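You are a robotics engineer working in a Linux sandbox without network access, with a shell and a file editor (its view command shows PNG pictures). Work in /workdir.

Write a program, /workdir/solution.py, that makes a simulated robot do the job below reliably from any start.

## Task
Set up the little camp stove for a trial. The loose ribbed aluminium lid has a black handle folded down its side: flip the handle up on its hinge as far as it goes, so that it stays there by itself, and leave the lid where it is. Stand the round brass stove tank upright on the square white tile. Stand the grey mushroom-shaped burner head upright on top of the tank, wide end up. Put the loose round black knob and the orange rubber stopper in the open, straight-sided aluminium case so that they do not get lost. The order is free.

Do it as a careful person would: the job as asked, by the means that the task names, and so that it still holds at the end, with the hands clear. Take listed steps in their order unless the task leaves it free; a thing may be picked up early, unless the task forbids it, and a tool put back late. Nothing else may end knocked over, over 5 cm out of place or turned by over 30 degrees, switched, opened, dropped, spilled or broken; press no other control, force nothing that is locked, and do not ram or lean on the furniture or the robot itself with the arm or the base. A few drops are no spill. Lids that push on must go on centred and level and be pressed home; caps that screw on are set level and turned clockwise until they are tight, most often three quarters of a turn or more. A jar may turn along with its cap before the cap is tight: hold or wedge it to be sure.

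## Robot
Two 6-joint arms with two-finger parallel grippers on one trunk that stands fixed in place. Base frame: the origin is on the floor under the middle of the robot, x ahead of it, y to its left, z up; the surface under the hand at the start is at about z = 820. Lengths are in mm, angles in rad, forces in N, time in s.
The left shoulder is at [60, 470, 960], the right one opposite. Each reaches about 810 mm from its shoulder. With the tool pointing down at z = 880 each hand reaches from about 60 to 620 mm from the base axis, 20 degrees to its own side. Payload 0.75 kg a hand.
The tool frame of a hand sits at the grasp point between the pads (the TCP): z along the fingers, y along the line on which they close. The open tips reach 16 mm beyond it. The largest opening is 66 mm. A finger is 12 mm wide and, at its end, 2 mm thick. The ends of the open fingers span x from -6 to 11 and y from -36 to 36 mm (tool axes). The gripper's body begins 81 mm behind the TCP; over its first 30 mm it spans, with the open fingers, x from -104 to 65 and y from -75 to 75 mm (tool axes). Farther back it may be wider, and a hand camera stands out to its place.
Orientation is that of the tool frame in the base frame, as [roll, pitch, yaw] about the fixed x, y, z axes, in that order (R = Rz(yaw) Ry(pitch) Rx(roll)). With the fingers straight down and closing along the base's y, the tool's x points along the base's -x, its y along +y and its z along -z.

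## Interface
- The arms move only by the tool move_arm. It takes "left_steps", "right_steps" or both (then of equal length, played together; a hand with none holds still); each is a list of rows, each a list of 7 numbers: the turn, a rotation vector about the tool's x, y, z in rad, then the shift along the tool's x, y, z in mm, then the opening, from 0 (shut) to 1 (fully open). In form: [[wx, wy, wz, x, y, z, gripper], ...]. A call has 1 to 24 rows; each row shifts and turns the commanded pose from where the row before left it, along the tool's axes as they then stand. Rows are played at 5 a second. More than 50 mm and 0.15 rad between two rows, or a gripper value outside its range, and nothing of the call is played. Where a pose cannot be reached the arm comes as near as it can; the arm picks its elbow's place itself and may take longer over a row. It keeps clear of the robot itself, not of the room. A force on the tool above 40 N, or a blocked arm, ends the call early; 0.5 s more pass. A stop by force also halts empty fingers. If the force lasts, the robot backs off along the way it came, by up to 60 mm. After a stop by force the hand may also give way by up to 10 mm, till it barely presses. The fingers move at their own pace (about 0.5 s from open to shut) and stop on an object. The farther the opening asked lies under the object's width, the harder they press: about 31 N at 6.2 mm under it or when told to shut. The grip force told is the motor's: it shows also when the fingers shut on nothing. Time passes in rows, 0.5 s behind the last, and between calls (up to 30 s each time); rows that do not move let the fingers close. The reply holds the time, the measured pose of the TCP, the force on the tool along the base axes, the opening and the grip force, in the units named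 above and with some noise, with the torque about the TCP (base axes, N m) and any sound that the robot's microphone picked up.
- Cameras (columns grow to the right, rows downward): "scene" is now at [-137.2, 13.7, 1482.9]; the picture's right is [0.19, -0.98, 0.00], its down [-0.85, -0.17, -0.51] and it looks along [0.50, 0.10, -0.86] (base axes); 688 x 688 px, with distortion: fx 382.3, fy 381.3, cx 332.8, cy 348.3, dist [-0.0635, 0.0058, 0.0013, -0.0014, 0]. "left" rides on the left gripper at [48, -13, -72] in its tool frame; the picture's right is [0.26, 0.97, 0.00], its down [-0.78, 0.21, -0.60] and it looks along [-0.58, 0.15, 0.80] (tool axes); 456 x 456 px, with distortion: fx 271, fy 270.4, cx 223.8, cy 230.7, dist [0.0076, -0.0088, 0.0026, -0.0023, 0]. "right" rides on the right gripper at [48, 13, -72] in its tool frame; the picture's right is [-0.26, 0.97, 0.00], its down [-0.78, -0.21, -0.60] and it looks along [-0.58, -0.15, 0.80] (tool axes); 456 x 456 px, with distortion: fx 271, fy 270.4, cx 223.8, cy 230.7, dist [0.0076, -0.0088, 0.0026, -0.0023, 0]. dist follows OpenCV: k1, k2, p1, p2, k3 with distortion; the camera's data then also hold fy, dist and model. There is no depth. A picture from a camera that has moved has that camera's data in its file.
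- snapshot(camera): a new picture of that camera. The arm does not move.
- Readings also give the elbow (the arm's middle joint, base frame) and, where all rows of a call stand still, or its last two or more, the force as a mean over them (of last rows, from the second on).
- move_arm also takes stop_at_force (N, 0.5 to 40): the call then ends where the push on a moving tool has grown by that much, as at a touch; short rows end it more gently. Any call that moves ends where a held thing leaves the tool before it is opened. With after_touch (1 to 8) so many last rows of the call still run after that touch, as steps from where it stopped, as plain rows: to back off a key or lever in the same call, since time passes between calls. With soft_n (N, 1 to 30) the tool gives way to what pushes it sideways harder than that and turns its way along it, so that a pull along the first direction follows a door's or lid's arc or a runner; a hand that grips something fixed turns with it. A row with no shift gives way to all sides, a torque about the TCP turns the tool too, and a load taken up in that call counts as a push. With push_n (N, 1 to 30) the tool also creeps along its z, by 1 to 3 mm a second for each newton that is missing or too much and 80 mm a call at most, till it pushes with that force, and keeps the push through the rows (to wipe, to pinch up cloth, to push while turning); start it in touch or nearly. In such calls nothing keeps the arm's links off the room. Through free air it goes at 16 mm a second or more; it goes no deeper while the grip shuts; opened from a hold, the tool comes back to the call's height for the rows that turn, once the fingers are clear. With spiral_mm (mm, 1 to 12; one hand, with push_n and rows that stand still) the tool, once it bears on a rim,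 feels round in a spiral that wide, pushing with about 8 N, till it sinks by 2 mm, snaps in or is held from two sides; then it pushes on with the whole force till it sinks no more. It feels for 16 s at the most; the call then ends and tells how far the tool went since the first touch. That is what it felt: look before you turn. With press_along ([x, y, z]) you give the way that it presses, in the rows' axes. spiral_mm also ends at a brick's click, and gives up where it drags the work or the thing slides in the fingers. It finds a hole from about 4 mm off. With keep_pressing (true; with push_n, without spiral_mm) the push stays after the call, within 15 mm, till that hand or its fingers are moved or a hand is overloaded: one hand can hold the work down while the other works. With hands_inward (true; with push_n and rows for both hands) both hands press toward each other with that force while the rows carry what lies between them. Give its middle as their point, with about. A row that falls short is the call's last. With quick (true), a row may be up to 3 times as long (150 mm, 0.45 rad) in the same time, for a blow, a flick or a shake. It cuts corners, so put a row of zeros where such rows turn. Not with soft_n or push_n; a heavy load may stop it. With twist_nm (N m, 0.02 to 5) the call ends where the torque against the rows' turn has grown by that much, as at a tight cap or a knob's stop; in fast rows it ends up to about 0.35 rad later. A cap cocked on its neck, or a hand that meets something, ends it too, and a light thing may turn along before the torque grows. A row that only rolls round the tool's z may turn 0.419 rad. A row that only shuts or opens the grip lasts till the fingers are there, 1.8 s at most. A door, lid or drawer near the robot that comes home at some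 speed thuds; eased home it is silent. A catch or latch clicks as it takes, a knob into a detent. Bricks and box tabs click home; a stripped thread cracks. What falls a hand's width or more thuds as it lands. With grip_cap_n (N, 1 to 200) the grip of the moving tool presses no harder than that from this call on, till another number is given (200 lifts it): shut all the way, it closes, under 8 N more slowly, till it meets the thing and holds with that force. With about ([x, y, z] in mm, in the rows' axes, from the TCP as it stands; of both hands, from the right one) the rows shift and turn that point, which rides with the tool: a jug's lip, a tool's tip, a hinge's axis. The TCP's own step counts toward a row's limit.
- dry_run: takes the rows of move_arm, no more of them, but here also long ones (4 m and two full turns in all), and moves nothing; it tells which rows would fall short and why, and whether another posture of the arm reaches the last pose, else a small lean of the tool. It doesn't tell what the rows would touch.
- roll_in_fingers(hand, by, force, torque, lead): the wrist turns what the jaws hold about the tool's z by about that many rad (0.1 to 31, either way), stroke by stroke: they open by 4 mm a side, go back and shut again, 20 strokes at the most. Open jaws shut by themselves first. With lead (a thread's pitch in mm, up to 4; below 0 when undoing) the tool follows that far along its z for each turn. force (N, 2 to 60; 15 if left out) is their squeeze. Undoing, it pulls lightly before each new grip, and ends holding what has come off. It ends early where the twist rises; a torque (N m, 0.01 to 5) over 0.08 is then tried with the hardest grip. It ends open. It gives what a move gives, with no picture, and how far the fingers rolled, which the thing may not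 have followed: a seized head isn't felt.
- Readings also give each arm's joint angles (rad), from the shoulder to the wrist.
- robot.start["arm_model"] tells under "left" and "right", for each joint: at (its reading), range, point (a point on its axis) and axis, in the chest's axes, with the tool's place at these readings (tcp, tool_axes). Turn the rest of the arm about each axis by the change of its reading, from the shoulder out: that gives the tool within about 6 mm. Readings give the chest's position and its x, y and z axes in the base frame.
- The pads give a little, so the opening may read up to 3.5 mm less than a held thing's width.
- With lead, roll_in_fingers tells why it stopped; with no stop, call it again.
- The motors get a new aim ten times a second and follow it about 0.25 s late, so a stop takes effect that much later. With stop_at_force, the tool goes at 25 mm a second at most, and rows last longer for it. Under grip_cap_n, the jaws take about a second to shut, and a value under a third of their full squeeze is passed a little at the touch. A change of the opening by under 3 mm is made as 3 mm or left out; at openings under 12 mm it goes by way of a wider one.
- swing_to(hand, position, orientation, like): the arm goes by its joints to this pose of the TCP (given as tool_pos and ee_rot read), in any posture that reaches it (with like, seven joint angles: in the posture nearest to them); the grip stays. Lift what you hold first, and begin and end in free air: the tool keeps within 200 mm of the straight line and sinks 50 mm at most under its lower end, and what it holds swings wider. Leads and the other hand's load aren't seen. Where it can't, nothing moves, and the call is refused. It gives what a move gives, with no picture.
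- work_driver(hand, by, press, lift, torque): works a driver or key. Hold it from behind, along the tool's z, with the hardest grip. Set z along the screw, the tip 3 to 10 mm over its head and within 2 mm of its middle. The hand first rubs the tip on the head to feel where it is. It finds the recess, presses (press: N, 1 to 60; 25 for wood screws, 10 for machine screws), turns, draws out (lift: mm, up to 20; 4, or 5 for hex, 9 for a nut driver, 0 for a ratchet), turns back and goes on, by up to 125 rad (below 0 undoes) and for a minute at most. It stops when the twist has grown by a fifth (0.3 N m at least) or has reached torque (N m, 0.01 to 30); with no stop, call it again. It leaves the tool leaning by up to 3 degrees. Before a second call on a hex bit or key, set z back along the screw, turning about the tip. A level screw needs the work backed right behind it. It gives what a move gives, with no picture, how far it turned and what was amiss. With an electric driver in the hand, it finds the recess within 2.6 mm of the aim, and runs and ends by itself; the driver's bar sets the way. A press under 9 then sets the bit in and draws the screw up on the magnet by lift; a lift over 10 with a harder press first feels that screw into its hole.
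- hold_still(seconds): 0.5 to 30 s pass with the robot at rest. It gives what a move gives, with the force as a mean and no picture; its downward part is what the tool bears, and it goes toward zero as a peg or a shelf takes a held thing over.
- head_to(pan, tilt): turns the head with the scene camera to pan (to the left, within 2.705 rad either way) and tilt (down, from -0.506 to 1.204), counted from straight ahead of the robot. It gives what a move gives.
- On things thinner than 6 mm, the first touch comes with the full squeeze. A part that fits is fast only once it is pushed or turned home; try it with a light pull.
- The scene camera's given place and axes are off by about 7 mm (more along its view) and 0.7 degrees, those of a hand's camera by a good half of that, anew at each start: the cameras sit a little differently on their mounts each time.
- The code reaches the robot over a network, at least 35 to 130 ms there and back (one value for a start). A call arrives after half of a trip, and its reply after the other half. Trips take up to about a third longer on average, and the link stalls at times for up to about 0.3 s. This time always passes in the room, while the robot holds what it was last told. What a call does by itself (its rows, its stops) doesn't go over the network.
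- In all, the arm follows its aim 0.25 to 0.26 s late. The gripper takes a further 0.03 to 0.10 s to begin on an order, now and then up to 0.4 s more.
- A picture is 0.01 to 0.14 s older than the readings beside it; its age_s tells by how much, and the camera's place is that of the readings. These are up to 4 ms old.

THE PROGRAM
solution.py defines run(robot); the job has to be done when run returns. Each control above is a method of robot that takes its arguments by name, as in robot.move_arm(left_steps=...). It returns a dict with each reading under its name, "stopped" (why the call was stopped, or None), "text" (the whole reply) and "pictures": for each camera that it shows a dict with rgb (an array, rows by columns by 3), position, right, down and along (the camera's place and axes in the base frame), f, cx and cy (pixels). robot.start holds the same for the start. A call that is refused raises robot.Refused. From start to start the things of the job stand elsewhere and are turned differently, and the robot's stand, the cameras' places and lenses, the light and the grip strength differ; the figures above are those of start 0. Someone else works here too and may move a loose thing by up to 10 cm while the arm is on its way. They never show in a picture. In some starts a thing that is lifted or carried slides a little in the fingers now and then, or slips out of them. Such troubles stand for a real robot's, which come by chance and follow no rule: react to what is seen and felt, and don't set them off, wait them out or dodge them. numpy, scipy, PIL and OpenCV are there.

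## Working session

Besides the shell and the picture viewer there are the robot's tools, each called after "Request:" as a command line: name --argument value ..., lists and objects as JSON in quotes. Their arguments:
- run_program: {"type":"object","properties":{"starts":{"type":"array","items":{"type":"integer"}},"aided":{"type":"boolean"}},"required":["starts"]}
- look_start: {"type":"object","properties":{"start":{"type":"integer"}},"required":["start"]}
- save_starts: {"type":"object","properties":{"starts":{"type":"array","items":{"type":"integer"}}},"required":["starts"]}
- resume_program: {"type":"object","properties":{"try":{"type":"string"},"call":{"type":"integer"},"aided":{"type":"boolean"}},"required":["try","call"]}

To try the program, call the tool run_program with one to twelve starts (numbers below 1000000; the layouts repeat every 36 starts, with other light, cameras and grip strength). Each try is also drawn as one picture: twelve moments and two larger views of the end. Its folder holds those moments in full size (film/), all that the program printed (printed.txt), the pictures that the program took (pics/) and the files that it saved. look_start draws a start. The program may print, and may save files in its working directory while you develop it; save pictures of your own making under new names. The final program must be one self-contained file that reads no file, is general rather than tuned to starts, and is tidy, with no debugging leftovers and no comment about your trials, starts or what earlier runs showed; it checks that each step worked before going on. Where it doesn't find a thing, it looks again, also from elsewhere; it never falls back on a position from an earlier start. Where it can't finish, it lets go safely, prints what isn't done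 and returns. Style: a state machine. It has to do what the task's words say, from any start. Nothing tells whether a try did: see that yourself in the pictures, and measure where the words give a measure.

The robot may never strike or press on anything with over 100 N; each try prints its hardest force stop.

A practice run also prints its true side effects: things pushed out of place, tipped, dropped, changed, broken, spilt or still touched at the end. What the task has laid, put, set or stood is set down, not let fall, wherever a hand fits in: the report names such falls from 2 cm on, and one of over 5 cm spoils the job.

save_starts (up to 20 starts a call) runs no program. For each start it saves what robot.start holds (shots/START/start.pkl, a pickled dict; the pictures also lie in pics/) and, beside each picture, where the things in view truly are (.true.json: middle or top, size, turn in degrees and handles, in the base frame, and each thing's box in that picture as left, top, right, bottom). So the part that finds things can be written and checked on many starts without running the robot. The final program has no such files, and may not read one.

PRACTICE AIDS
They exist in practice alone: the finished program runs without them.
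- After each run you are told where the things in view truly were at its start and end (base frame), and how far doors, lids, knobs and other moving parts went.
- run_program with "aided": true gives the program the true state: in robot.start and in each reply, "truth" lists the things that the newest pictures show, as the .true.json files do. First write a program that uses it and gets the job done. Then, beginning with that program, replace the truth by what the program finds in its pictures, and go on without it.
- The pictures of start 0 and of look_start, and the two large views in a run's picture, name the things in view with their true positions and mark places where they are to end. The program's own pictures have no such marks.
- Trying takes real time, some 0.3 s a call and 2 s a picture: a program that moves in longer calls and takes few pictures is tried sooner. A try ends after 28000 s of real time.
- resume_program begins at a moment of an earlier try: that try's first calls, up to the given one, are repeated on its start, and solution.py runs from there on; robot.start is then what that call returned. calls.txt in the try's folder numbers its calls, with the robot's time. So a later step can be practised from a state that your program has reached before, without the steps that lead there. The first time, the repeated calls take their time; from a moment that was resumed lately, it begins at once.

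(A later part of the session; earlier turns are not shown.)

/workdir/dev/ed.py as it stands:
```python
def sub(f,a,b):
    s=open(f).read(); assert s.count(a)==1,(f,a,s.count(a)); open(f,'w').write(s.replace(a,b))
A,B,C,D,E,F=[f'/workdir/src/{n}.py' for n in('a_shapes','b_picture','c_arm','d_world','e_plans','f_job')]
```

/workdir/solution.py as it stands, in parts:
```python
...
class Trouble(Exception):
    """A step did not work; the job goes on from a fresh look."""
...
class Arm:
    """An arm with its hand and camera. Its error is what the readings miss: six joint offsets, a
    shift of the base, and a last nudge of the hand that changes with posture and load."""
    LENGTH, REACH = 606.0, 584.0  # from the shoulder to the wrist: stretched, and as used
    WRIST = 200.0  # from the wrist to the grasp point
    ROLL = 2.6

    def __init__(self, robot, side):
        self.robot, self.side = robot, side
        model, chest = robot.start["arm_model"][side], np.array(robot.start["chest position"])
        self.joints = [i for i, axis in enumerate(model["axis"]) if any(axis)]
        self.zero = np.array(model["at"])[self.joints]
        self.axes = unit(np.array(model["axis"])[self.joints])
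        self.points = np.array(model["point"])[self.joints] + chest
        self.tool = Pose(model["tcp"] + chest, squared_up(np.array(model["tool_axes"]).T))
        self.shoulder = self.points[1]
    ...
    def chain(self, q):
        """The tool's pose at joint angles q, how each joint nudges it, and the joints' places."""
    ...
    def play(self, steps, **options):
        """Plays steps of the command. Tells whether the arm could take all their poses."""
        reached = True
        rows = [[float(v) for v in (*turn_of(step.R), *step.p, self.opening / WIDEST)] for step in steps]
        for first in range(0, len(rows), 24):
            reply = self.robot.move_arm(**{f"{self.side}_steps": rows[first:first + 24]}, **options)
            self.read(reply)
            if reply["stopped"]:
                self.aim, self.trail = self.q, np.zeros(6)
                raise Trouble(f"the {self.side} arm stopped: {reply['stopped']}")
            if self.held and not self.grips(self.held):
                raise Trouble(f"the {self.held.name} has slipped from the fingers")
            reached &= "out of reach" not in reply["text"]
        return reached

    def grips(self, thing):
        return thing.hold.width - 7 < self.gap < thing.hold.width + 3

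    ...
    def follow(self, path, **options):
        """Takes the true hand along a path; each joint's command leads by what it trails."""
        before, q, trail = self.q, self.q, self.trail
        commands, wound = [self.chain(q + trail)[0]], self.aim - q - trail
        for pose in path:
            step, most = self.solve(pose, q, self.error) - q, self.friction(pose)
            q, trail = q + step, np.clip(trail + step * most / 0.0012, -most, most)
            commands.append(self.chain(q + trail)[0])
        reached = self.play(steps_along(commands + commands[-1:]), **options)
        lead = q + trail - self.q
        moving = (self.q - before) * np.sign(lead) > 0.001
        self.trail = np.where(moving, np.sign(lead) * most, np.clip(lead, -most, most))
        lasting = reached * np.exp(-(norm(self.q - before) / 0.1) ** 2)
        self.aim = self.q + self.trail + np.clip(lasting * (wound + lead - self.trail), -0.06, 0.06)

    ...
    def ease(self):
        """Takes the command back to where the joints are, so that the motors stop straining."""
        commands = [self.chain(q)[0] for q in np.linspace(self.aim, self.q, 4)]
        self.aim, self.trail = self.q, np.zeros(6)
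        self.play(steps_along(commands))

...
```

```bash
cd /workdir && cat src/f_job.py
```

```text
# ---------------------------------------------------------------- the job

class Job:
    """The state machine: each state does one step, checks it, and returns the next state."""
    MOST_STEPS = 400
    MOST_TROUBLES = 20
    MOST_TRIES = 8  # at any one thing

    def __init__(self, robot):
        self.robot, self.world = robot, World(robot)
        self.things, self.planner = self.world.things, Planner(self.world)
        self.arm = self.thing = self.plan = self.settings = None
        self.stance = UP  # the thing's own direction that pointed up before it was taken
        self.steps = self.troubles = self.setbacks = 0
        self.tries, self.searches = Counter(), Counter()
        self.strap_seen = self.pressed = self.handle_open = False

    def run(self):
        state = self.begin
        while state and self.steps < 2 * self.MOST_STEPS:
            self.steps += 1
            try:
                state = state()
            except (Trouble, self.robot.Refused) as trouble:
                print(f"{state.__name__}: {trouble}")
                self.troubles += 1
                state = self.recover
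        for name in self.undone():
            print(f"not done: the {name} is not seen in its place ({GOALS[name]})")
        if not self.handle_open:
            print("not done: the lid's handle is not seen at its stop")

    # ---- helpers

    def look(self, *needed):
        """Looks with the working hand, which must see these things."""
        picture = self.world.look(self.arm.side)
        for thing in needed:
            if thing not in self.world.seen:
                thing.missing |= thing is self.thing and not thing.holder
                raise Trouble(f"the {thing.name} is not seen")
        return picture

    def travel(self, arm, goal, within=4.0):
        pace = 18 if arm.held else 32
        *corners, goal = self.planner.way(arm, goal)
        for corner in corners:
            if norm(corner.p - arm.hand.p) > 5 and norm(corner.p - goal.p) > 5:
                arm.go(corner, pace, within=8, tries=2)
        if arm.go(goal, pace, within) > 30:
            raise Trouble("the hand does not get there")

    def back_off(self, first, then):
        """Draws the hand back along its fingers, slowly at first."""
        back = -self.arm.hand.R[:, 2]
        self.arm.go(self.arm.hand.shifted(back * first), 8, tries=1)
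        self.arm.go(self.arm.hand.shifted(back * then), 20, tries=1)

    def park(self, arm):
        place = np.array([240, np.sign(arm.shoulder[1]) * 430, TABLE + 240])
        if norm(arm.hand.p - place) > 60:
            self.arm, arm.opening = arm, WIDEST
            self.travel(arm, Pose(place, hand_axes(arm.radial(place))), within=20)

    def work_with(self, arm, opening):
        self.park(self.planner.other(arm))
        self.arm, arm.opening = arm, opening

    def take_view(self, view):
        self.work_with(view.arm, WIDEST)
        self.travel(view.arm, view.pose, within=8)
        return self.look()

    def measure_strap(self, picture):
        """The handle counts as open once it has been pressed home and is then seen to be there."""
        lid, searches = self.things["lid"], [(0.12, 0.2, 0.31), (0.25, 2, 0.37), (np.pi, 2, 0.43)]
        self.strap_seen = lid in self.world.seen and self.world.find_strap(picture, searches)
        self.handle_open = self.strap_seen and self.pressed and lid.shape.opened > Lid.STOP - 0.06
        return self.strap_seen

    def home_in(self, target, back, within, look):
        """Brings the hand to target() shifted by back, looking anew till it is there."""
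        for _ in range(4):
            before = self.arm.reachable(target().shifted(back))
            if self.arm.go(before, 10, within) > 8:
                raise Trouble("the hand is held up")
            look()
            after = self.arm.reachable(target().shifted(back))
            if norm(after.p - before.p) > 15 or norm(turn_of(after.R @ before.R.T)) > 0.15:
                raise Trouble("something has moved")
            miss = after.p - self.arm.hand.p
            if norm(np.cross(miss, unit(back))) < 1.5 * within and norm(miss) < 4:
                return

    def placed(self, name):
        thing, goal = self.things[name], self.things[GOALS[name]]
        if thing.missing or thing.holder or not goal.pose:
            return False
        if goal.name == "case":
            return thing.inside(goal)
        return thing.upright and thing.rests_on(goal) and thing.apart(goal) < {"tank": 12, "head": 4}[name]

    def undone(self):
        return [name for name in GOALS if not self.placed(name)]

    def grasp_pose(self):
        return Pose(*grasp_poses(self.thing, *self.plan.angles))

    def place_pose(self):
        return Pose(*place_poses(self.plan, self.thing, self.thing.grip, self.settings))

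    def pinch_pose(self):
        return pinch_pose(self.thing, *self.plan.angles)

    # ---- states: looking and choosing

    def begin(self):
        """Calibrates on the first pictures. The arms hide part of the bench in them, so the things
        are sought anew once the arms are parked."""
        for camera in ("scene", "left", "right"):
            self.world.look(camera, self.robot.start["pictures"][camera])
        for thing in self.things.values():
            thing.pose, thing.missing = None, True
        return self.survey

    def survey(self):
        for arm in self.world.arms.values():
            self.park(arm)
        picture = self.world.look("scene")
        if not self.handle_open:
            self.measure_strap(picture)
        if self.planner.front == np.inf and self.world.resting:
            self.planner.front = min(thing.pose.p[0] for thing in self.world.resting)
        return self.choose

    def choose(self):
        if self.troubles >= self.MOST_TROUBLES or self.steps >= self.MOST_STEPS:
            return self.finish
        for self.thing in self.things.values():
            if self.thing.missing and self.searches[self.thing] < 2:
                return self.search
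        undone = self.undone()
        moves = [(name, GOALS[name]) for name in undone if GOALS[name] not in undone]
        if "tank" in undone and not self.things["tank"].missing and not self.tries["clear"]:
            moves.append(("head", None))
        for name, goal in moves:
            self.thing, goal = self.things[name], self.things.get(goal)
            if self.thing.missing or goal and goal.missing or self.tries[name] >= self.MOST_TRIES:
                continue
            self.plan = self.planner.move(self.thing, goal)
            if self.plan:
                self.tries[name if goal else "clear"] += 1
                return self.approach
        self.thing = self.things["lid"]
        if self.handle_open or self.thing.missing or self.tries["lid"] >= self.MOST_TRIES:
            return self.finish
        return self.view_handle

    def finish(self):
        for arm in self.world.arms.values():
            self.park(arm)

    def search(self):
        """Looks for a missing thing with the hands: where it was, in the case, and all over."""
        thing = self.thing
        self.searches[thing] += 1
        points = [other.pose.p for other in (thing, self.things["case"]) if other.pose]
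        for number, point in enumerate([*points, *grid([330, 480], [300, 100, -100, -280], [TABLE])]):
            view = self.planner.view(np.r_[point[:2], TABLE], 260, 0.1 if number < len(points) else 0.45)
            if view:
                self.take_view(view)
            if not thing.missing:
                self.searches[thing] = 0
                return self.choose
            thing.dropped = True
        return self.survey

    # ---- states: moving a thing

    def approach(self):
        arm, thing, planned = self.plan.arm, self.thing, self.grasp_pose()
        self.work_with(arm, Planner.opening(thing))
        back, self.stance, self.setbacks = -planned.R[:, 2], thing.pose.R[2], 0
        clear = (thing.top - planned.out(TIP)[2]) / back[2]
        self.travel(arm, planned.shifted(back * (clear + 75)))
        self.look_at_thing()
        if norm(self.grasp_pose().p - planned.p) > 15:
            raise Trouble(f"the {thing.name} has moved")
        if thing.lying:
            self.plan.angles[0] += wrapped(2 * (bearing(thing.pose.R[:, 2]) - self.plan.angles[0])) / 2
        self.home_in(self.grasp_pose, back * (clear + 30), 2.5, self.look_at_thing)
        within = 0.7 if arm.opening < thing.hold.width + 10 else 1.3
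        self.home_in(self.grasp_pose, back * min(clear + 6, 34), within, self.look_at_thing)
        return self.grasp

    def look_at_thing(self):
        self.look(self.thing)
        if norm(self.thing.pose.R[2] - self.stance) > 0.3:
            raise Trouble(f"the {self.thing.name} does not lie as it seemed to")

    def grasp(self):
        arm, thing = self.arm, self.thing
        if arm.go(self.grasp_pose(), 8, within=1.3, tries=4) > 4.5:
            raise Trouble(f"the fingers do not get round the {thing.name}")
        arm.open_to(0)
        if not arm.grips(thing):
            raise Trouble(f"the fingers have not closed on the {thing.name}")
        thing.grip = arm.hand.inverse() @ thing.pose
        thing.grip.p[1], thing.grip_axes = 0, thing.grip.R
        arm.held, thing.holder = thing, arm
        arm.go(arm.hand.shifted(UP * 15), 8)
        self.look(thing)
        return self.carry

    def carry(self):
        arm, thing, goal = self.arm, self.thing, self.plan.goal
        cost, self.settings = self.planner.place(self.plan, thing, thing.grip)
        if cost > 1.5 * Planner.LIMIT:
            raise Trouble(f"there is no way to set the {thing.name} down there")
        planned = self.place_pose()
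        back = -planned.R[:, 2] * 90 if self.planner.in_case(goal) else UP * 30
        self.travel(arm, planned.shifted(back))
        self.look_at_load()
        if norm(self.place_pose().p - planned.p) > 15:
            raise Trouble("something has moved")
        return self.set_down

    def look_at_load(self):
        """Sees the held thing and its goal. Deep in the case, the case may be out of view."""
        goal, case = self.plan.goal, self.things["case"]
        if not goal:
            self.look()
        elif not self.planner.in_case(goal):
            self.look(self.thing, goal)
        elif self.arm.hand.p[2] > case.top + 15:
            self.look(self.thing, case)
        else:
            self.look(self.thing)

    def set_down(self):
        arm, thing, goal = self.arm, self.thing, self.plan.goal
        if self.planner.in_case(goal):
            self.settings = self.planner.place(self.plan, thing, thing.grip)[1]
            for height in (65, 30, 12):
                self.home_in(self.place_pose, -self.place_pose().R[:, 2] * height, 1.0 + height / 60, self.look_at_load)
            miss = arm.go(self.place_pose(), 5, within=1.2)
        else:
            self.home_in(self.place_pose, UP * 8, 0.7 if goal and goal.name == "tank" else 2.0, self.look_at_load)
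            miss = arm.go(self.place_pose().shifted(-UP), 5, within=1.5)
        thing.pose = arm.hand @ thing.grip
        if miss > 6 and not (self.planner.in_case(goal) and thing.base < goal.floor + 15):
            raise Trouble(f"the {thing.name} does not come down to its place")
        return self.release

    def release(self):
        arm, thing, goal = self.arm, self.thing, self.plan.goal
        gap = max(arm.gap, thing.hold.width - 1.5)
        arm.ease()
        thing.pose = arm.hand @ thing.grip
        arm.held = thing.holder = None
        self.world.put(thing, thing.settled(goal.floor if goal else TABLE), 4)
        thing.missing = True
        if self.planner.in_case(goal):
            self.world.loosen(self.things["case"], 2)
            self.open_in_case(gap)
        else:
            arm.open_to(gap + 14)
        self.back_off(30, 55)
        arm.open_to(WIDEST)
        self.look()
        return self.survey

    def open_in_case(self, gap):
        """Opens as far as the case's wall allows, a little higher up if the fingers bear on it."""
        arm = self.arm
        for _ in range(4):
            arm.open_to(gap + Planner.RELEASE)
            free = arm.gap > arm.opening - 1
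            if not free:
                arm.open_to(0)
            arm.go(arm.hand.shifted(-arm.hand.R[:, 2] * (7 if free else 4)), 5, within=2, tries=2)
            if free:
                break
        arm.open_to(gap + Planner.RELEASE + 3.5)

    # ---- states: the handle

    def view_handle(self):
        """Measures the strap's angle from the side, unless it is still folded, and plans a stroke."""
        lid, shape = self.thing, self.thing.shape
        self.tries["lid"] += 1
        if self.tries["lid"] == 1 and self.strap_seen and shape.opened < 0.1:
            shape.opened = 0.0
        else:
            for offsets in ([-0.3, 0, 0.3], [0.6], [-0.6], [np.pi / 2]):
                middle = (lid.pose @ shape.hinge(shape.opened)).out(shape.HOOK * 0.6)
                view = self.planner.view(middle, 175, 0.85, bearing(lid.pose.R[:, 1]) + grid([0, np.pi], offsets).sum(1))
                if view and self.measure_strap(self.take_view(view)):
                    break
            else:
                lid.missing = lid.dropped = True
                raise Trouble("the handle is not seen")
        self.plan = None if self.handle_open else self.planner.stroke()
        return self.reach_handle if self.plan else self.survey

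    def look_at_strap(self):
        self.world.find_strap(self.look(self.thing), [(0.15, 0, 0.3)])

    def reach_handle(self):
        arm, planned = self.plan.arm, self.pinch_pose()
        back, self.pressed = -planned.R[:, 2], False
        self.work_with(arm, 40)
        self.travel(arm, planned.shifted(back * 60))
        self.look_at_strap()
        if norm(self.pinch_pose().p - planned.p) > 20:
            raise Trouble("the lid has moved")
        arm.opening = 24
        self.home_in(self.pinch_pose, back * (16 if self.plan.swing else 24), 1.3, self.look_at_strap)
        return self.swing if self.plan.swing else self.press

    def swing(self):
        """Pinches the hook, turns it about the hinge, lets the lid settle, and lets go by degrees."""
        arm, lid = self.arm, self.thing
        if arm.go(self.pinch_pose(), 6, within=1.5) > 5:
            raise Trouble("the fingers do not get round the handle")
        arm.open_to(0)
        if not 1 < arm.gap < 14:
            raise Trouble("the fingers have not closed on the handle")
        path = swung(lid, arm.hand, self.plan.swing, 2 + int(self.plan.swing / 0.05))
        self.world.loosen(lid, 6)
        arm.follow(path[1:])
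        if arm.gap < 1:
            raise Trouble("the handle has slipped from the fingers")
        lid.shape.opened = min(lid.shape.opened + self.plan.swing, Lid.STOP)
        arm.go(path[-1].shifted(-UP * 3), 3, tries=1)
        for opening in (7, 13, 24):
            arm.open_to(opening)
        self.back_off(20, 25)
        return self.survey

    def press(self):
        """Presses the hook's end down with the shut fingers, a little beyond the stop."""
        arm, lid, axes = self.arm, self.thing, self.pinch_pose().R
        end = (lid.pose @ lid.shape.hinge(Lid.STOP)).out(Lid.END)
        arm.open_to(0)
        self.world.loosen(lid, 2)
        self.pressed = arm.go(Pose(end - UP * 4 - axes @ TIP, axes), 3, within=1.5, tries=2) < 5
        self.back_off(12, 30)
        return self.survey

    # ---- state: after any trouble

    def recover(self):
        """With a thing still in the hand, tries again, then sets it down on the bench instead.
        Else lets go, draws the hand back and starts from a fresh look."""
        arm = self.arm
        if not arm:
            return self.survey
        arm.read(self.robot.hold_still(seconds=0.5))
        thing, self.setbacks = arm.held, self.setbacks + 1
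        if thing and not arm.grips(thing):
            arm.held = thing.holder = None
            thing.missing = thing.dropped = True
        arm.ease()
        if arm.held:
            if self.setbacks > 4:
                return self.lower
            self.back_off(10, 50 if arm.hand.p[2] < TABLE + 110 else 0)
            self.look()
            self.world.look("scene")
            if self.setbacks > 2 or self.plan.goal and self.plan.goal.missing:
                self.plan = self.plan._replace(goal=None, up=self.stance)
            return self.carry
        if arm.gap > max(arm.opening, 0) + 1:
            arm.open_to(arm.gap + 6)
        if arm.hand.p[2] < TABLE + 130:
            self.back_off(25, 45)
        return self.survey

    def lower(self):
        """The last resort: lowers the held thing till it touches, to let it go there."""
        arm, thing = self.arm, self.thing
        thing.pose = arm.hand @ thing.grip
        self.plan = self.plan._replace(goal=None)
        try:
            arm.follow(arm.line(arm.hand, arm.hand.shifted(UP * (TABLE - thing.base)), 6), stop_at_force=20)
        except Trouble as trouble:
            print(f"lower: {trouble}")
        return self.release


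def run(robot):
    Job(robot).run()
```

```bash
cd /workdir && cat src/d_world.py src/e_plans.py
```

```text
# ---------------------------------------------------------------- the world

Fit = namedtuple("Fit", "change cov support")


class World:
    """What is known of the things, the arms and the scene camera, as one Kalman filter."""
    SCENE_SPREAD = np.r_[7, 7, 7, np.radians([0.8] * 3)]
    ARM_SPREAD = np.r_[np.radians([1.0, 1.3, 0.8, 2.5, 2.5, 2.8]), 3, 3, 3]
    NUDGE_SPREAD = np.r_[1.2, 1.2, 1.2, np.radians([0.3] * 3)]
    ASTRAY_SPREAD = np.r_[4, 4, 2, np.radians([0.3] * 3)]
    BENCH = np.array([[170, -420], [620, 520]])
    SUPPORT = 0.42  # the share of an outline that must lie on edges for a thing to count as seen

    def __init__(self, robot):
        self.robot, self.things = robot, make_things()
        self.arms = {side: Arm(robot, side) for side in ("left", "right")}
        self.scene_error = np.zeros(6)
        arm = np.r_[self.ARM_SPREAD, self.NUDGE_SPREAD]
        spreads = {"scene": self.SCENE_SPREAD, "left": arm, "right": arm,
                   **{name: np.ones(6) for name in self.things}}
        ends = np.cumsum([len(spread) for spread in spreads.values()])
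        self.slots = {name: slice(end - len(spreads[name]), end) for name, end in zip(spreads, ends)}
        self.cov = np.diag(np.concatenate(list(spreads.values())) ** 2)
        self.seen = []

    @property
    def resting(self):
        return [thing for thing in self.things.values() if thing.pose and not thing.holder]

    @property
    def solids(self):
        return [thing for thing in self.things.values() if thing.pose]

    def nudge_slot(self, side):
        return slice(self.slots[side].stop - 6, self.slots[side].stop)

    def put(self, thing, pose, spread):
        """Starts anew on a thing that rests at about this pose."""
        slot = self.slots[thing.name]
        self.cov[slot] = self.cov[:, slot] = 0
        self.cov[slot, slot] = np.diag([spread, spread, 0.1, 0.002, 0.002, 0.15]) ** 2
        thing.pose = pose

    def loosen(self, thing, by):
        """Allows for a thing's having been nudged."""
        slot = self.slots[thing.name]
        self.cov[slot, slot] += np.diag([by, by, 0, 0, 0, by / 50]) ** 2

    def drift(self, arm):
        """The hand's last nudge fades as the posture changes."""
        keep, slot = 0.95 * np.exp(-norm(arm.q - arm.q_seen) / 0.5), self.nudge_slot(arm.side)
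        self.cov[slot] *= keep
        self.cov[:, slot] *= keep
        self.cov[slot, slot] += (1 - keep ** 2) * np.diag(self.NUDGE_SPREAD ** 2)
        arm.error[9:] *= keep
        arm.q_seen = arm.q

    def aim(self, camera, picture, change):
        """Sets the picture's pose for a change of the state. Returns the point about which the
        camera is nudged, and how the state nudges it."""
        slot, jacobian = self.slots[camera], np.zeros((6, len(self.cov)))
        if camera == "scene":
            picture.pose, jacobian[:, slot] = picture.told.nudged(self.scene_error + change[slot]), np.eye(6)
            return picture.pose.p, jacobian
        arm = self.arms[camera]
        hand, jacobian[:, slot] = arm.hand_at(arm.q, arm.error + change[slot])
        picture.pose = hand @ arm.mount
        return hand.p, jacobian

    def rough_change(self, camera, picture, things):
        """Searches far for the change of a hand's error that lays all things on their images."""
        pivot, jacobian = self.aim(camera, picture, np.zeros(len(self.cov)))
        cov = jacobian @ self.cov @ jacobian.T
        root = np.linalg.cholesky(cov + np.diag([25, 25, 0, 0, 0, 0]))
        models = []
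        for thing in things:
            points, normals, _ = picture.outline(thing, thing.pose, self.solids, spacing=9)
            likeness = cv2.GaussianBlur(picture.likeness(thing), (0, 0), 4)
            models.append((thing.pose.out(thing.shape.core[::2]), likeness, points, normals))

        def cost(samples):
            nudges = samples @ root.T
            back, total = turn(-nudges[:, 3:]), 0.01 * (samples ** 2).sum(1)
            places = pivot - (back @ (pivot + nudges[:, :3])[..., None])[..., 0]
            for core, likeness, points, normals in models:
                total -= 0.5 * likeness[picture.index(picture.project(carried(core, places, back)))].mean(1)
                if len(points):
                    total -= picture.edge_score(picture.project(carried(points, places, back)), normals)
            return total

        sample = minimise(cost, [-3] * 6, [3] * 6, count=800, rounds=14)[1]
        return self.cov @ jacobian.T @ np.linalg.solve(cov, root @ sample)

    def fit(self, camera, picture, things, start=None):
        solids, support = self.solids, {}

        def measure(change, spread):
            pivot, jacobian = self.aim(camera, picture, change)
            for thing in things:
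                slot = self.slots[thing.name]
                pose = thing.pose.nudged(change[slot])
                points, normals, _ = picture.outline(thing, pose, solids)
                support[thing] = 0.0
                if len(points) > 8:
                    edges = picture.edges(points, normals, spread, thing.shape.rough)
                    rows = -nudge_rows(points, edges.gains, pivot) @ jacobian
                    rows[:, slot] = nudge_rows(points, edges.gains, pose.p)
                    support[thing] = edges.matched.mean()
                    yield rows, edges

        spreads = (2, 1.3, 1, 1) if camera == "scene" else (4, 3, 2, 1.3, 1, 1)
        return Fit(*refine(self.cov, measure, spreads, start), support)

    def first_fit(self, camera, picture, things):
        """Fits the things; where they match poorly, tries whether the hand is farther off than
        was thought. Returns the change from which the better fit began, and that fit."""
        fit = self.fit(camera, picture, things)
        if camera == "scene" or not things or np.mean(list(fit.support.values())) > 0.75:
            return None, fit
        cov, slot = self.cov.copy(), self.nudge_slot(camera)
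        self.cov[slot, slot] += np.diag(self.ASTRAY_SPREAD ** 2)
        start = self.rough_change(camera, picture, things)
        wide = self.fit(camera, picture, things, start)
        if sum(wide.support.values()) > sum(fit.support.values()) + 0.2 * np.sqrt(len(things)):
            return start, wide
        self.cov = cov
        return None, fit

    def accept(self, camera, picture, fit):
        self.cov = (fit.cov + fit.cov.T) / 2
        self.scene_error += fit.change[self.slots["scene"]]
        for side, arm in self.arms.items():
            arm.error += fit.change[self.slots[side]]
        for thing in self.resting:
            thing.pose = thing.pose.nudged(fit.change[self.slots[thing.name]])
        for thing in fit.support:
            thing.missing = thing.dropped = False
            self.seen.append(thing)
        self.prepare(camera, picture)

    def prepare(self, camera, picture):
        self.aim(camera, picture, np.zeros(len(self.cov)))
        for arm in self.arms.values():
            if arm.held:
                arm.held.pose = arm.hand @ arm.held.grip

    def floors(self, thing, places):
        """Sorts free places by what the thing could rest on there: pairs of height and places."""
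        others = [other for other in self.resting
                  if other is not thing and not other.missing and not (thing.pose and other.rests_on(thing))]
        for under in [None] + [other for other in others if thing.hold and other.seat and other.upright]:
            floor = under.floor if under else TABLE
            free = places[norm(places - under.pose.p[:2]) < under.seat.radius] if under else places
            for other in others:
                if other.top > floor + 1 and not (under and (other is under or under.rests_on(other))):
                    reach = other.shape.radius + (thing.shape.radius if other.shape.height > 10 else 0)
                    free = free[norm(free - other.pose.p[:2]) > 0.7 * reach]
            yield floor, free

    def seek(self, camera, picture, thing, anywhere, least=0.73):
        """Looks for a thing that may not be where it was thought to be: near there, or anywhere."""
        step = 3.0 if camera == "scene" else 1.5
        places = grid(*(np.arange(low, high, step) for low, high in self.BENCH.T))
        if not anywhere:
            places = places[norm(places - thing.pose.p[:2]) < 130]
        stances = [(yaw, 0.0) for yaw in thing.yaws]
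        for tilt in thing.toppled if thing.pose else ():
            stances += [(yaw, tilt) for yaw in np.arange(1 if tilt == np.pi else 24) * np.pi / 12]
        found = sorted((match for floor, some in self.floors(thing, places)
                        for match in picture.search(thing, some, floor, stances)), key=lambda match: -match[0])
        before, cov, trials = thing.pose, self.cov.copy(), []
        riders = [other for other in self.resting if before and other.rests_on(thing)]
        for score, pose in found[:5]:
            if score > max(0.2, 0.6 * found[0][0]) and picture.outline(thing, pose, self.solids)[2] > 0.25:
                self.put(thing, Pose(pose.p, before.R) if before and thing.name == "lid" else pose, 20)
                fit = self.fit(camera, picture, [thing])
                trials.append((fit.support[thing] + 0.3 * score, thing.pose, fit))
        merit, pose, fit = max(trials, key=lambda trial: trial[0], default=(0, None, None))
        if merit < least:
            thing.pose, self.cov = before, cov
            return self.prepare(camera, picture)
        thing.pose = pose
        self.accept(camera, picture, fit)
        for rider in riders:
            self.put(rider, rider.pose.shifted(thing.pose.p - before.p), 3)

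    def look(self, camera, data=None):
        """Takes in a picture. Afterwards, seen lists the things that it showed."""
        picture = Picture(data or self.robot.snapshot(camera=camera)["pictures"][camera])
        self.seen, arm = [], self.arms.get(camera)
        if arm:
            arm.q = arm.solve(picture.told @ arm.told_mount.inverse(), arm.q, np.zeros(15))
            self.drift(arm)
            if arm.gap > 30 and arm.gap > arm.opening - 1:
                arm.find_mount(picture)
            arm.mask_fingers(picture)
            if arm.held and arm.find_grip(picture):
                self.seen.append(arm.held)
        self.prepare(camera, picture)
        for other in self.arms.values():
            if other is not arm:
                picture.mask_balls(*other.balls())
        for thing in self.resting:
            self.loosen(thing, 0.2)
        shares = {thing: picture.outline(thing, thing.pose, self.solids)[2] for thing in self.resting}
        things = [thing for thing, share in shares.items() if share > 0.2 and not thing.dropped]
        start, fit = self.first_fit(camera, picture, things)
        while things and min(fit.support.values()) < self.SUPPORT:
            things.remove(min(things, key=fit.support.get))
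            fit = self.fit(camera, picture, things, start if things else None)
        self.accept(camera, picture, fit)
        for thing, share in shares.items():
            thing.missing |= share > 0.45 and thing not in things
        for thing in self.things.values():
            if thing.missing and not thing.holder:
                self.seek(camera, picture, thing, thing.dropped or not thing.pose)
            elif thing in things and shares[thing] > 0.45 and fit.support[thing] < 0.68:
                self.seek(camera, picture, thing, camera == "scene", least=fit.support[thing] + 0.36)
        return picture

    def find_strap(self, picture, searches):
        """Fits the lid's turn and the strap's angle, and tells whether the strap showed clearly.
        Each search gives how far the two may be off, and the score that it needs."""
        lid = self.things["lid"]
        shape, eye = lid.shape, picture.pose.p

        def cost(samples):
            yaws = turn(samples[:, :1] * UP) @ lid.pose.R
            axes = yaws @ turn(samples[:, 1:] * [0, 1, 0])
            points = carried(shape.strap, lid.pose.p + yaws @ shape.hinge(0).p, axes)
            normals = np.cross(shape.tangents @ axes.swapaxes(1, 2), eye - points)
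            normals *= np.sign((normals * (shape.outwards @ axes.swapaxes(1, 2))).sum(2))[..., None]
            faces = np.cross(shape.tangents, shape.outwards) @ axes.swapaxes(1, 2)
            points += shape.HALF_THICKNESS * faces * np.sign((faces * normals).sum(2))[..., None]
            hidden = shape.hides(lid.pose.into(points.reshape(-1, 3)), lid.pose.into(eye))
            shown = picture.shows(points) & ~hidden.reshape(len(samples), -1)
            return -(picture.darker_inside(points, normals, 1.5) * shown).sum(1) / (shown.sum(1) + 15)

        def match(yaws, angles, needed):
            low, high = np.clip([shape.opened - angles, shape.opened + angles], 0, Lid.STOP + 0.05)
            least, sample = minimise(cost, [-yaws, low], [yaws, high], 150 + int(150 * yaws), 7)
            return -least - needed, *sample

        merit, yaw, opened = max(match(*search) for search in searches)
        if merit > 0:
            lid.pose, shape.opened = lid.pose.nudged([0, 0, 0, 0, 0, yaw]), opened
        return merit > 0


# ---------------------------------------------------------------- plans

Move = namedtuple("Move", "cost arm angles goal up")
Stroke = namedtuple("Stroke", "cost arm angles swing")
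View = namedtuple("View", "cost arm pose")


def grasp_poses(thing, yaw, lean):
    """The hand's places and axes for taking a thing with these angles."""
    axes = hand_axes(yaw, lean)
    pad = thing.pose.out(UP * (thing.hold.height - thing.shape.height / 2))
    pad[2] = max(pad[2], thing.base + thing.hold.depth + 6)
    return pad - axes @ (TIP - UP * thing.hold.depth), axes


def place_poses(move, thing, grip, settings):
    """The hand's places and axes for setting a thing down on the move's goal, or on the bench.
    Settings are rows of x, y, drop, the hand's roll, and two angles by which the thing tilts."""
    x, y, drop, roll, lean, side = settings.T
    up = DOWN @ grip.R @ move.up
    level = turn(unit(np.cross(up, UP)) * np.arccos(np.clip(up[2], -1, 1))) @ DOWN
    seat = np.r_[move.goal.pose.p[:2], move.goal.floor] if move.goal else UP * TABLE
    middles = seat + np.stack([x, y, drop], -1)
    axes = hand_axes(move.arm.radial(middles) + roll, lean, side) @ DOWN @ level
    middles[..., 2] += thing.shape.middle_height(np.arccos(np.clip((axes @ grip.R)[..., 2, 2], -1, 1)))
    return middles - axes @ grip.p, axes


def pinch_pose(lid, yaw, lean):
    """The hand's pose with its fingertips astride the strap's hook; the angles are the lid's."""
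    shape, axes = lid.shape, lid.pose.R @ turn([0, lean, 0]) @ hand_axes(yaw)
    depth = min(3.3 + 10 * shape.opened, 6)
    return Pose(lid.pose.out(shape.hinge(shape.opened).out(shape.HOOK)) - axes @ (TIP - UP * depth), axes)


def swung(lid, pose, swing, count):
    """The poses that a hand goes through as it turns about the strap's hinge. They rise a little,
    as a hinge that is pressed down would tip the lid along with the strap."""
    grip = (lid.pose @ lid.shape.hinge(0)).inverse() @ pose
    return [(lid.pose @ lid.shape.hinge(share * swing) @ grip).shifted(UP * min(4 * share, 2))
            for share in np.linspace(0, 1, count)]


def crowding(room, wanted=12.0):
    return 10 * (over(wanted, room) / wanted) ** 2 + 8 * over(2.5, room)


def cheapest(plans):
    return min((plan for plan in plans if plan.cost < Planner.LIMIT), key=lambda plan: plan.cost, default=None)


class Planner:
    """Chooses arms, angles and ways by the cost of reach and of crowding."""
    LEANS = (-0.8, -0.3, -0.15, 0.0, 0.15, 0.3, 0.45, 0.6, 0.8)
    RELAY = 9.0  # the cost of setting a thing down on the bench and taking it anew
    STACK = 20.0  # the cost of putting the stopper on the knob rather than beside it
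    LIMIT = 110.0
    RELEASE = 4.0  # how far the fingers open in the case

    def __init__(self, world):
        self.world, self.things = world, world.things
        self.front = np.inf  # the bench is known to reach this near

    def other(self, arm):
        return next(other for other in self.world.arms.values() if other is not arm)

    def room(self, points, ignore=()):
        """For each set of points, how near it comes to the resting things."""
        room, low, high = np.full(len(points), 60.0), points.min(0), points.max(0)
        for thing in self.world.resting:
            near = thing.distance(np.clip(thing.pose.p, low, high)) < 60
            if thing not in ignore and near.any():
                room = np.minimum(room, thing.distance(points[:, near]).min(1))
        return room

    def strain(self, arm, places, axes, points):
        """The cost of reaching far, of a bent or twisted wrist, of grazing the bench, and of
        nearing what may lie behind the job."""
        stretch, radial = arm.stretch(places, axes), arm.radial(places)
        roll, tilt = abs(wrapped(hand_yaw(axes) - radial)), np.arccos(np.clip(-axes[:, 2, 2], -1, 1))
        inwards = -np.sin(tilt) * np.cos(bearing(axes[..., 2]) - radial)
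        behind = max(thing.pose.p[0] for thing in self.world.resting) + 60
        return (over(stretch, 545) ** 2 / 250 + 4 * over(stretch, arm.REACH - 5)
                + 0.3 * roll ** 2 + 12 * tilt ** 2 + 200 * over(tilt, 0.88)
                + 150 * over(inwards, 0.35) + 300 * over(0.12, arm.bend(places, axes))
                + 60 * over(roll + tilt, arm.ROLL + 0.3)
                + 8 * over(TABLE + 3, points[..., 2].min(1)) + over(points[..., 0].max(1), behind) / 10)

    def trouble_at(self, arm, poses, cloud, ignore=(), wanted=12.0):
        """The cost of the worst of some poses."""
        places, axes = np.array([pose.p for pose in poses]), np.array([pose.R for pose in poses])
        points = carried(cloud, places, axes)
        return (self.strain(arm, places, axes, points) + crowding(self.room(points, ignore), wanted)).max()

    def in_case(self, thing):
        case = self.things["case"]
        return bool(thing and thing.pose and case.pose and (thing is case or thing.inside(case)))

    @staticmethod
    def opening(thing):
        return min(thing.hold.width + 20, WIDEST)

    def grasps(self, arm, thing):
        """For each lean the best way to take the thing: (cost, yaw, lean)."""
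        yaws = arm.radial(thing.pose.p) + np.linspace(-arm.ROLL, arm.ROLL, 41)
        if thing.lying:
            yaws = bearing(thing.pose.R[:, 2]) + np.array([0, np.pi])
        cloud, case = arm.cloud(self.opening(thing)), self.things["case"]
        under = [other for other in self.world.resting if thing.rests_on(other)]
        for lean in self.LEANS:
            places, axes = grasp_poses(thing, yaws, lean)
            points = carried(cloud, places, axes)
            room = self.room(points, [thing, self.things["tile"], *under])
            if self.in_case(thing):
                room = np.minimum(room, self.room_in_case(points))
            costs = self.strain(arm, places, axes, points) + crowding(room)
            for best in np.argsort(costs)[:2 if thing.lying else 1]:
                yield costs[best], yaws[best], lean

    def room_in_case(self, points):
        """For each set of points, how near it comes to the case's wall."""
        case = self.things["case"]
        radius, above = norm(points[..., :2] - case.pose.p[:2]), points[..., 2] - case.top
        wall = np.where(above < 0, BORE - radius, np.hypot(over(BORE, radius), above))
        return np.where(radius > case.shape.radius + 25, 25, wall).min(1)

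    def place(self, move, thing, grip):
        """The best way to set a held thing down: (cost, settings for place_poses)."""
        arm, goal, case, tile = move.arm, move.goal, self.things["case"], self.things["tile"]
        cloud = arm.cloud(thing.hold.width + (self.RELEASE if self.in_case(goal) else 12))
        body = grip.out(thing.shape.skin)
        if self.in_case(goal):  # the thing comes in along the fingers
            body = np.concatenate([body - UP * back for back in (0, 6, 12)])
        first = not any(self.in_case(other) for other in self.world.resting if other not in (case, thing))

        def cost(settings):
            places, axes = place_poses(move, thing, grip, settings)
            points, skin = carried(cloud, places, axes), carried(body, places, axes)
            middles, total = places + axes @ grip.p, self.strain(arm, places, axes, points)
            if self.in_case(goal):
                both = np.concatenate([points, skin], 1)
                wall, fall = self.room_in_case(both), middles[:, 2] - goal.floor - thing.shape.height / 2
                return (total + crowding(wall + 1, 8) + 15 * over(1.0, wall)
                        + crowding(self.room(both, [thing, goal, case]) + 1, 6)
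                        + fall / 3 + 3 * over(fall, 14.5) + 15 * norm(settings[:, 4:]) ** 2
                        + first * over(20, norm(settings[:, :2])) / 3)
            total += crowding(self.room(points, [thing, goal, tile]))
            if goal:
                return total + crowding(self.room(skin, [thing, goal, tile]), 6)
            if thing.fallen and abs(move.up[2]) < 0.5:  # it is to be stood up next, taken from its top end
                axes = hand_axes(bearing(-(axes @ grip.R)[..., 2]), max(self.LEANS))
                points = carried(cloud, middles, axes)
                total += self.strain(arm, middles, axes, points) + crowding(self.room(points, [thing, tile]))
            taker = arm if thing.fallen else self.other(arm)
            return (total + crowding(self.room(skin, [thing]), 50)
                    + over(taker.stretch(middles, DOWN), 535) ** 2 / 400)

        if self.in_case(goal):
            high = np.array([35, 35, 20, arm.ROLL, 0.4, 0.4] if goal is case else [2, 2, 3, arm.ROLL, 0.3, 0.3])
            return minimise(cost, -high * [1, 1, 0, 1, 1, 1], high, count=120, rounds=14)
        x, y = ((0, 0), (0, 0)) if goal else ((self.front + 25, self.front + 150), (-140, 140))
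        return minimise(cost, [x[0], y[0], 0, -arm.ROLL, 0, 0], [x[1], y[1], 0, arm.ROLL, 0, 0],
                        count=30 if goal else 100, rounds=4)

    def options(self, thing, goal, grip):
        """Where a thing so gripped may go next: (goal, its own direction that is to point up,
        the cost of what then remains to be done)."""
        if thing.fallen:
            flank = unit(np.cross(UP, grip.R[1]))
            if thing.lying:
                yield None, UP, self.RELAY
            yield None, flank if flank @ grip.R[2] < 0 else -flank, 5 * self.RELAY
            return
        knob, up = self.things["knob"], thing.pose.R[2]
        if goal:
            yield goal, up, 0.0
        if self.in_case(goal) and self.in_case(knob) and knob is not thing and not knob.lying:
            yield knob, up, self.STACK
        yield None, up, self.RELAY

    def move(self, thing, goal):
        """The best arm and grasp for bringing a thing to its goal, or a step nearer to it."""
        best = Move(self.LIMIT, None, None, None, None)
        for arm in self.world.arms.values():
            grasps = sorted(self.grasps(arm, thing))
            for cost, *angles in grasps if thing.fallen else grasps[:2]:
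                grip = Pose(*grasp_poses(thing, *angles)).inverse() @ thing.pose
                for to, up, later in self.options(thing, goal, grip):
                    move = Move(cost + later, arm, angles, to, up)
                    if goal and not (to or thing.fallen) and move.cost < best.cost:
                        move = move._replace(cost=move.cost + self.second_leg(self.other(arm), thing, goal))
                    if move.cost < best.cost:
                        move = move._replace(cost=move.cost + self.place(move, thing, grip)[0])
                        best = min(best, move, key=lambda move: move.cost)
        return best if best.arm else None

    def second_leg(self, arm, thing, goal):
        """What it costs the other arm to set the thing on its goal."""
        yaw = bearing(thing.pose.R[:, 2])
        grip = Pose(*grasp_poses(thing, yaw, 0.15)).inverse() @ thing.pose
        return self.place(Move(0, arm, None, goal, thing.pose.R[2]), thing, grip)[0]

    def stroke(self):
        """The best way to swing the strap on. Near its stop there is no swing: it is pressed home."""
        lid, strokes = self.things["lid"], []
        rest = Lid.STOP + 0.02 - lid.shape.opened if lid.shape.opened < Lid.STOP - 0.17 else 0.0
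        leans = [0.0] if not rest else [-0.05] if lid.shape.opened < 0.3 else np.arange(-3, 3) / 10
        for arm in self.world.arms.values():
            for yaw, lean in grid([0, np.pi], leans):
                swing, start = min(rest, 0.68 - lean), pinch_pose(lid, yaw, lean)
                strap = start.into((lid.pose @ lid.shape.hinge(lid.shape.opened)).out(lid.shape.strap))
                cloud = np.r_[arm.cloud(26), strap[strap[:, 2] < 22]]
                cost = self.trouble_at(arm, swung(lid, start, swing, 4), cloud, [lid])
                cost += 12 * (swing < rest) + 5 * (yaw == 0)
                strokes.append(Stroke(cost, arm, (yaw, lean), swing))
        return cheapest(strokes)

    def view(self, point, distance, slant, yaws=np.arange(12) * np.pi / 6):
        """The best way to look at a point from so far, and slanting so much from straight above."""
        views = []
        for arm in self.world.arms.values():
            for yaw, lean in grid(yaws, np.clip(slant - np.array([0.65, 0.45, 0.25]), -0.15, 0.5)):
                axes, sight = hand_axes(yaw, lean), hand_axes(yaw, slant)[:, 2]
                pose = Pose(point - distance * sight - axes @ arm.mount.p, axes)
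                views.append(View(self.trouble_at(arm, [pose], arm.cloud(WIDEST), wanted=30), arm, pose))
        return cheapest(views)

    def way(self, arm, goal):
        """Corners of the lowest clear way from the hand to a pose: up, across and down."""
        cloud, margin = arm.cloud(WIDEST)[::2], 25
        if arm.held:
            cloud, margin = np.r_[cloud, arm.held.grip.out(arm.held.shape.skin)], 15
        start = arm.hand
        for height in [*np.arange(min(start.p[2], goal.p[2]), TABLE + 220, 10), TABLE + 220]:
            ends = [arm.reachable(end.shifted(UP * over(height, end.p[2]))) for end in (start, goal)]
            points = np.array([pose.out(cloud) for pose in (ends[0], *arm.line(*ends, 20))])
            if min(self.room(points).min(), points[..., 2].min() - TABLE) > margin:
                break
        return [*ends, goal]
```

```bash
cd /workdir && cat build.py dev/x5.py; ls runs | tail -20; cat runs/023_start1095/printed.txt; grep -n -i -B12 -A12 "stopped" runs/023_start1095/log.txt | cut -c1-220 | head -100
```

```text
import glob,sys,re
src=''.join(open(f).read() for f in sorted(glob.glob('/workdir/src/*.py')))
if 'final' not in sys.argv:
    states=re.findall(r'^    def (\w+)\(self\):',src[src.index('# ---- states'):],re.M)
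    states=[x for x in states if not x.endswith('_pose') and not x.startswith('look')]
    src+=open('/workdir/dev/devtail.py').read().replace('STATES_',repr(states))
    for extra in sys.argv[1:]: src+=open(extra).read()
open('/workdir/solution.py','w').write(src); compile(src,'solution.py','exec'); print(src.count('\n'),'lines')

# staged drops, to practise the recovery
import os as _os
_play=Arm.play; _st={'done':False}
def _target(robot):
    return ('tank','head','knob','stopper','head','tank')[int(round(sum(robot.start['left_tool_pos'])*10))%6]
def _playx(self,steps,**o):
    if self.held and self.held.name==_target(self.robot) and not _st['done'] and len(steps)>6 and norm(sum(s.p for s in steps)[:2])>60:
        _st['done']=True; k=len(steps)//2; rows=[[float(v) for v in (*turn_of(s.R),*s.p,0 if i<k else min(1,(self.gap+6)/66))] for i,s in enumerate(steps[:24])]
        for r in rows[k+3:]: r[6]=0.0
        rep=self.robot.move_arm(**{f'{self.side}_steps':rows}); self.read(rep); print('STAGED DROP',self.held.name,rep['stopped'],self.gap)
        if self.gap>1: self.play([Pose(np.zeros(3))]*3)
        if not self.grips(self.held): raise Trouble('staged slip')
        return
    return _play(self,steps,**o)
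Arm.play=_playx
_ch=Job.choose
def _choose(self):
    if _st['done'] and self.placed(_target(self.robot)): print('placed; undone',self.undone()); return None
    return _ch(self)
_choose.__name__='choose'; Job.choose=_choose
Job.view_handle=lambda self:None
022_start2040
022_start2041
022_start2042
022_start2043
022_start2044
022_start2045
022_start2046
022_start2047
022_start2048
022_start2049
022_start2050
022_start2051
023_start1050
023_start1053
023_start1068
023_start1091
023_start1092
023_start1093
023_start1094
023_start1095
approach: the knob does not lie as it seemed to
release: the right arm stopped: stopped in row 3 (right hand): the force on the tool passed its limit at 40 N (the readings are from after the stop); the commanded pose is now the measured one
STAGED DROP head None 0.0
carry: staged slip
recover: row 1 steps farther than a row can; nothing moved
placed; undone []
not done: the lid's handle is not seen at its stop
calls 286 t 520.5 real 785 cpu 132
119-    #91 r at [424.6  35.1 896.1] miss [-0.3 -1.2  0. ] ang 0.5 gap 37.0 F [11.2, 18.8, -3.5]
120-  #92 look right: ca94 grip [ 1.6  0.2 15.2] tilt 161.2 sup 0.95
121-    #93 r at [428.7  38.4 883.4] miss [ 0.2 -0.9 -4.2] ang 0.8 gap 37.0 F [-12.7, -18.0, 0.8]
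122-    #94 r at [429.2  37.8 877.4] miss [-0.4 -0.3  1.8] ang 0.2 gap 37.0 F [-19.7, -28.1, -2.7]
123-    #95 r at [429.9  37.8 881.5] miss [-1.1 -0.3 -2.3] ang 0.1 gap 37.0 F [-6.3, -6.9, -8.3]
124-  #96 look right: ca90 grip [ 1.6  0.4 15.3] tilt 160.4 sup 0.96
125-    #97 r at [432.4  40.6 867.1] miss [-0.6 -0.9  0.9] ang 0.5 gap 37.0 F [-20.1, -29.5, -2.2]
126-    #98 r at [431.5  39.2 867.1] miss [0.3 0.5 0.9] ang 0.2 gap 37.0 F [-16.3, -24.4, -2.5]
127-#98 t=190.4 cpu=55 RELEASE knob
128-   settings [14.5 11.5 17.8] [ 3.1 17.8 -5.3] thing [433.8  40.9 852. ] true [439.0, 38.0, 855.0]
129-    open 41.0 -> 41.3
130-    #101 r at [430.8  39.1 874.6] miss [0.1 0.4 0.6] ang 0.3 gap 41.3 F [18.0, 26.1, -2.5]
131:   TROUBLE Trouble('the right arm stopped: stopped in row 3 (right hand): the force on the tool passed its limit at 40 N (the readings are from after the stop); the commanded pose is now the measured one')
132-#102 t=196.0 cpu=55 RECOVER knob
133-    #105 r at [426.3  31.7 894. ] miss [-1.   1.7  5.4] ang 0.5 gap 44.2 F [15.8, 23.1, -1.5]
134-    #106 r at [416.3  23.5 934.3] miss [-0.1  0.1  2.7] ang 0.6 gap 44.2 F [-1.5, -3.0, -8.9]
135-#106 t=201.8 cpu=55 SURVEY knob
136-    #107 r at [415.8  22.5 938.7] miss [0.4 0.7 5.6] ang 0.1 gap 66.0 F [2.7, 2.0, -7.0]
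137-    #109 r at [ 236.6 -429.7 1061.3] miss [ 3.4 -0.3 -1.3] ang 1.8 gap 66.0 F [6.7, 3.6, 3.5]
138-  #110 look scene: ti100 ta100 li94 ca89 st100 kn100 he88
139-    strap True open 0.4 yaw -168.2 true -0.0 -167.3 [390.0, -150.0, 849.0]
140-#110 t=209.3 cpu=59 CHOOSE knob
141-   est  ti[421.1 172.2 822.9] ta[425.2 171.8 859. ] li[ 384.9 -147.2  848.5] ca[421.5  30.2 857.5] st[267.7  43.6 832.9] kn[433.4  44.  832.9] he[269.6 189.3 845. ]
142-   true ti[427. 170. 823.] ta[430. 170. 859.] li[ 390. -150.  849.] ca[426.  29. 857.] st[272.  41. 833.] kn[443.  42. 833.] he[273. 188. 845.]
143-#110 t=209.3 cpu=62 APPROACH stopper
```

```bash
cd /workdir && cat > tmp/e1.py <<'EOF'
from ed import *
sub(C,'''            if reply["stopped"]:
                self.aim, self.trail = self.q, np.zeros(6)
                raise Trouble(f"the {self.side} arm stopped: {reply['stopped']}")
            if self.held and not self.grips(self.held):
                raise Trouble(f"the {self.held.name} has slipped from the fingers")
''','''            if reply["stopped"] or self.held and not self.grips(self.held):
                self.aim, self.trail = self.q, np.zeros(6)
                raise Trouble(reply["stopped"] or f"the {self.held.name} has slipped from the fingers")
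''')
sub(C,'''        commands = [self.chain(q)[0] for q in np.linspace(self.aim, self.q, 4)]
''','''        lead = np.clip(self.aim - self.q, -self.LEAD, self.LEAD)
        commands = [self.chain(q)[0] for q in np.linspace(self.q + lead, self.q, 4)]
''')
sub(C,'''np.clip(lasting * (wound + lead - self.trail), -0.06, 0.06)''','''np.clip(lasting * (wound + lead - self.trail), -self.LEAD, self.LEAD)''')
sub(C,'''    ROLL = 2.6
''','''    ROLL = 2.6
    LEAD = 0.06  # the most by which a joint's command is taken to lead it
''')
EOF
PYTHONPATH=dev python3 tmp/e1.py && python3 build.py && grep -n "LEAD" solution.py
```

```text
1768 lines
603:    LEAD = 0.06  # the most by which a joint's command is taken to lead it
739:        self.aim = self.q + self.trail + np.clip(lasting * (wound + lead - self.trail), -self.LEAD, self.LEAD)
754:        lead = np.clip(self.aim - self.q, -self.LEAD, self.LEAD)
```

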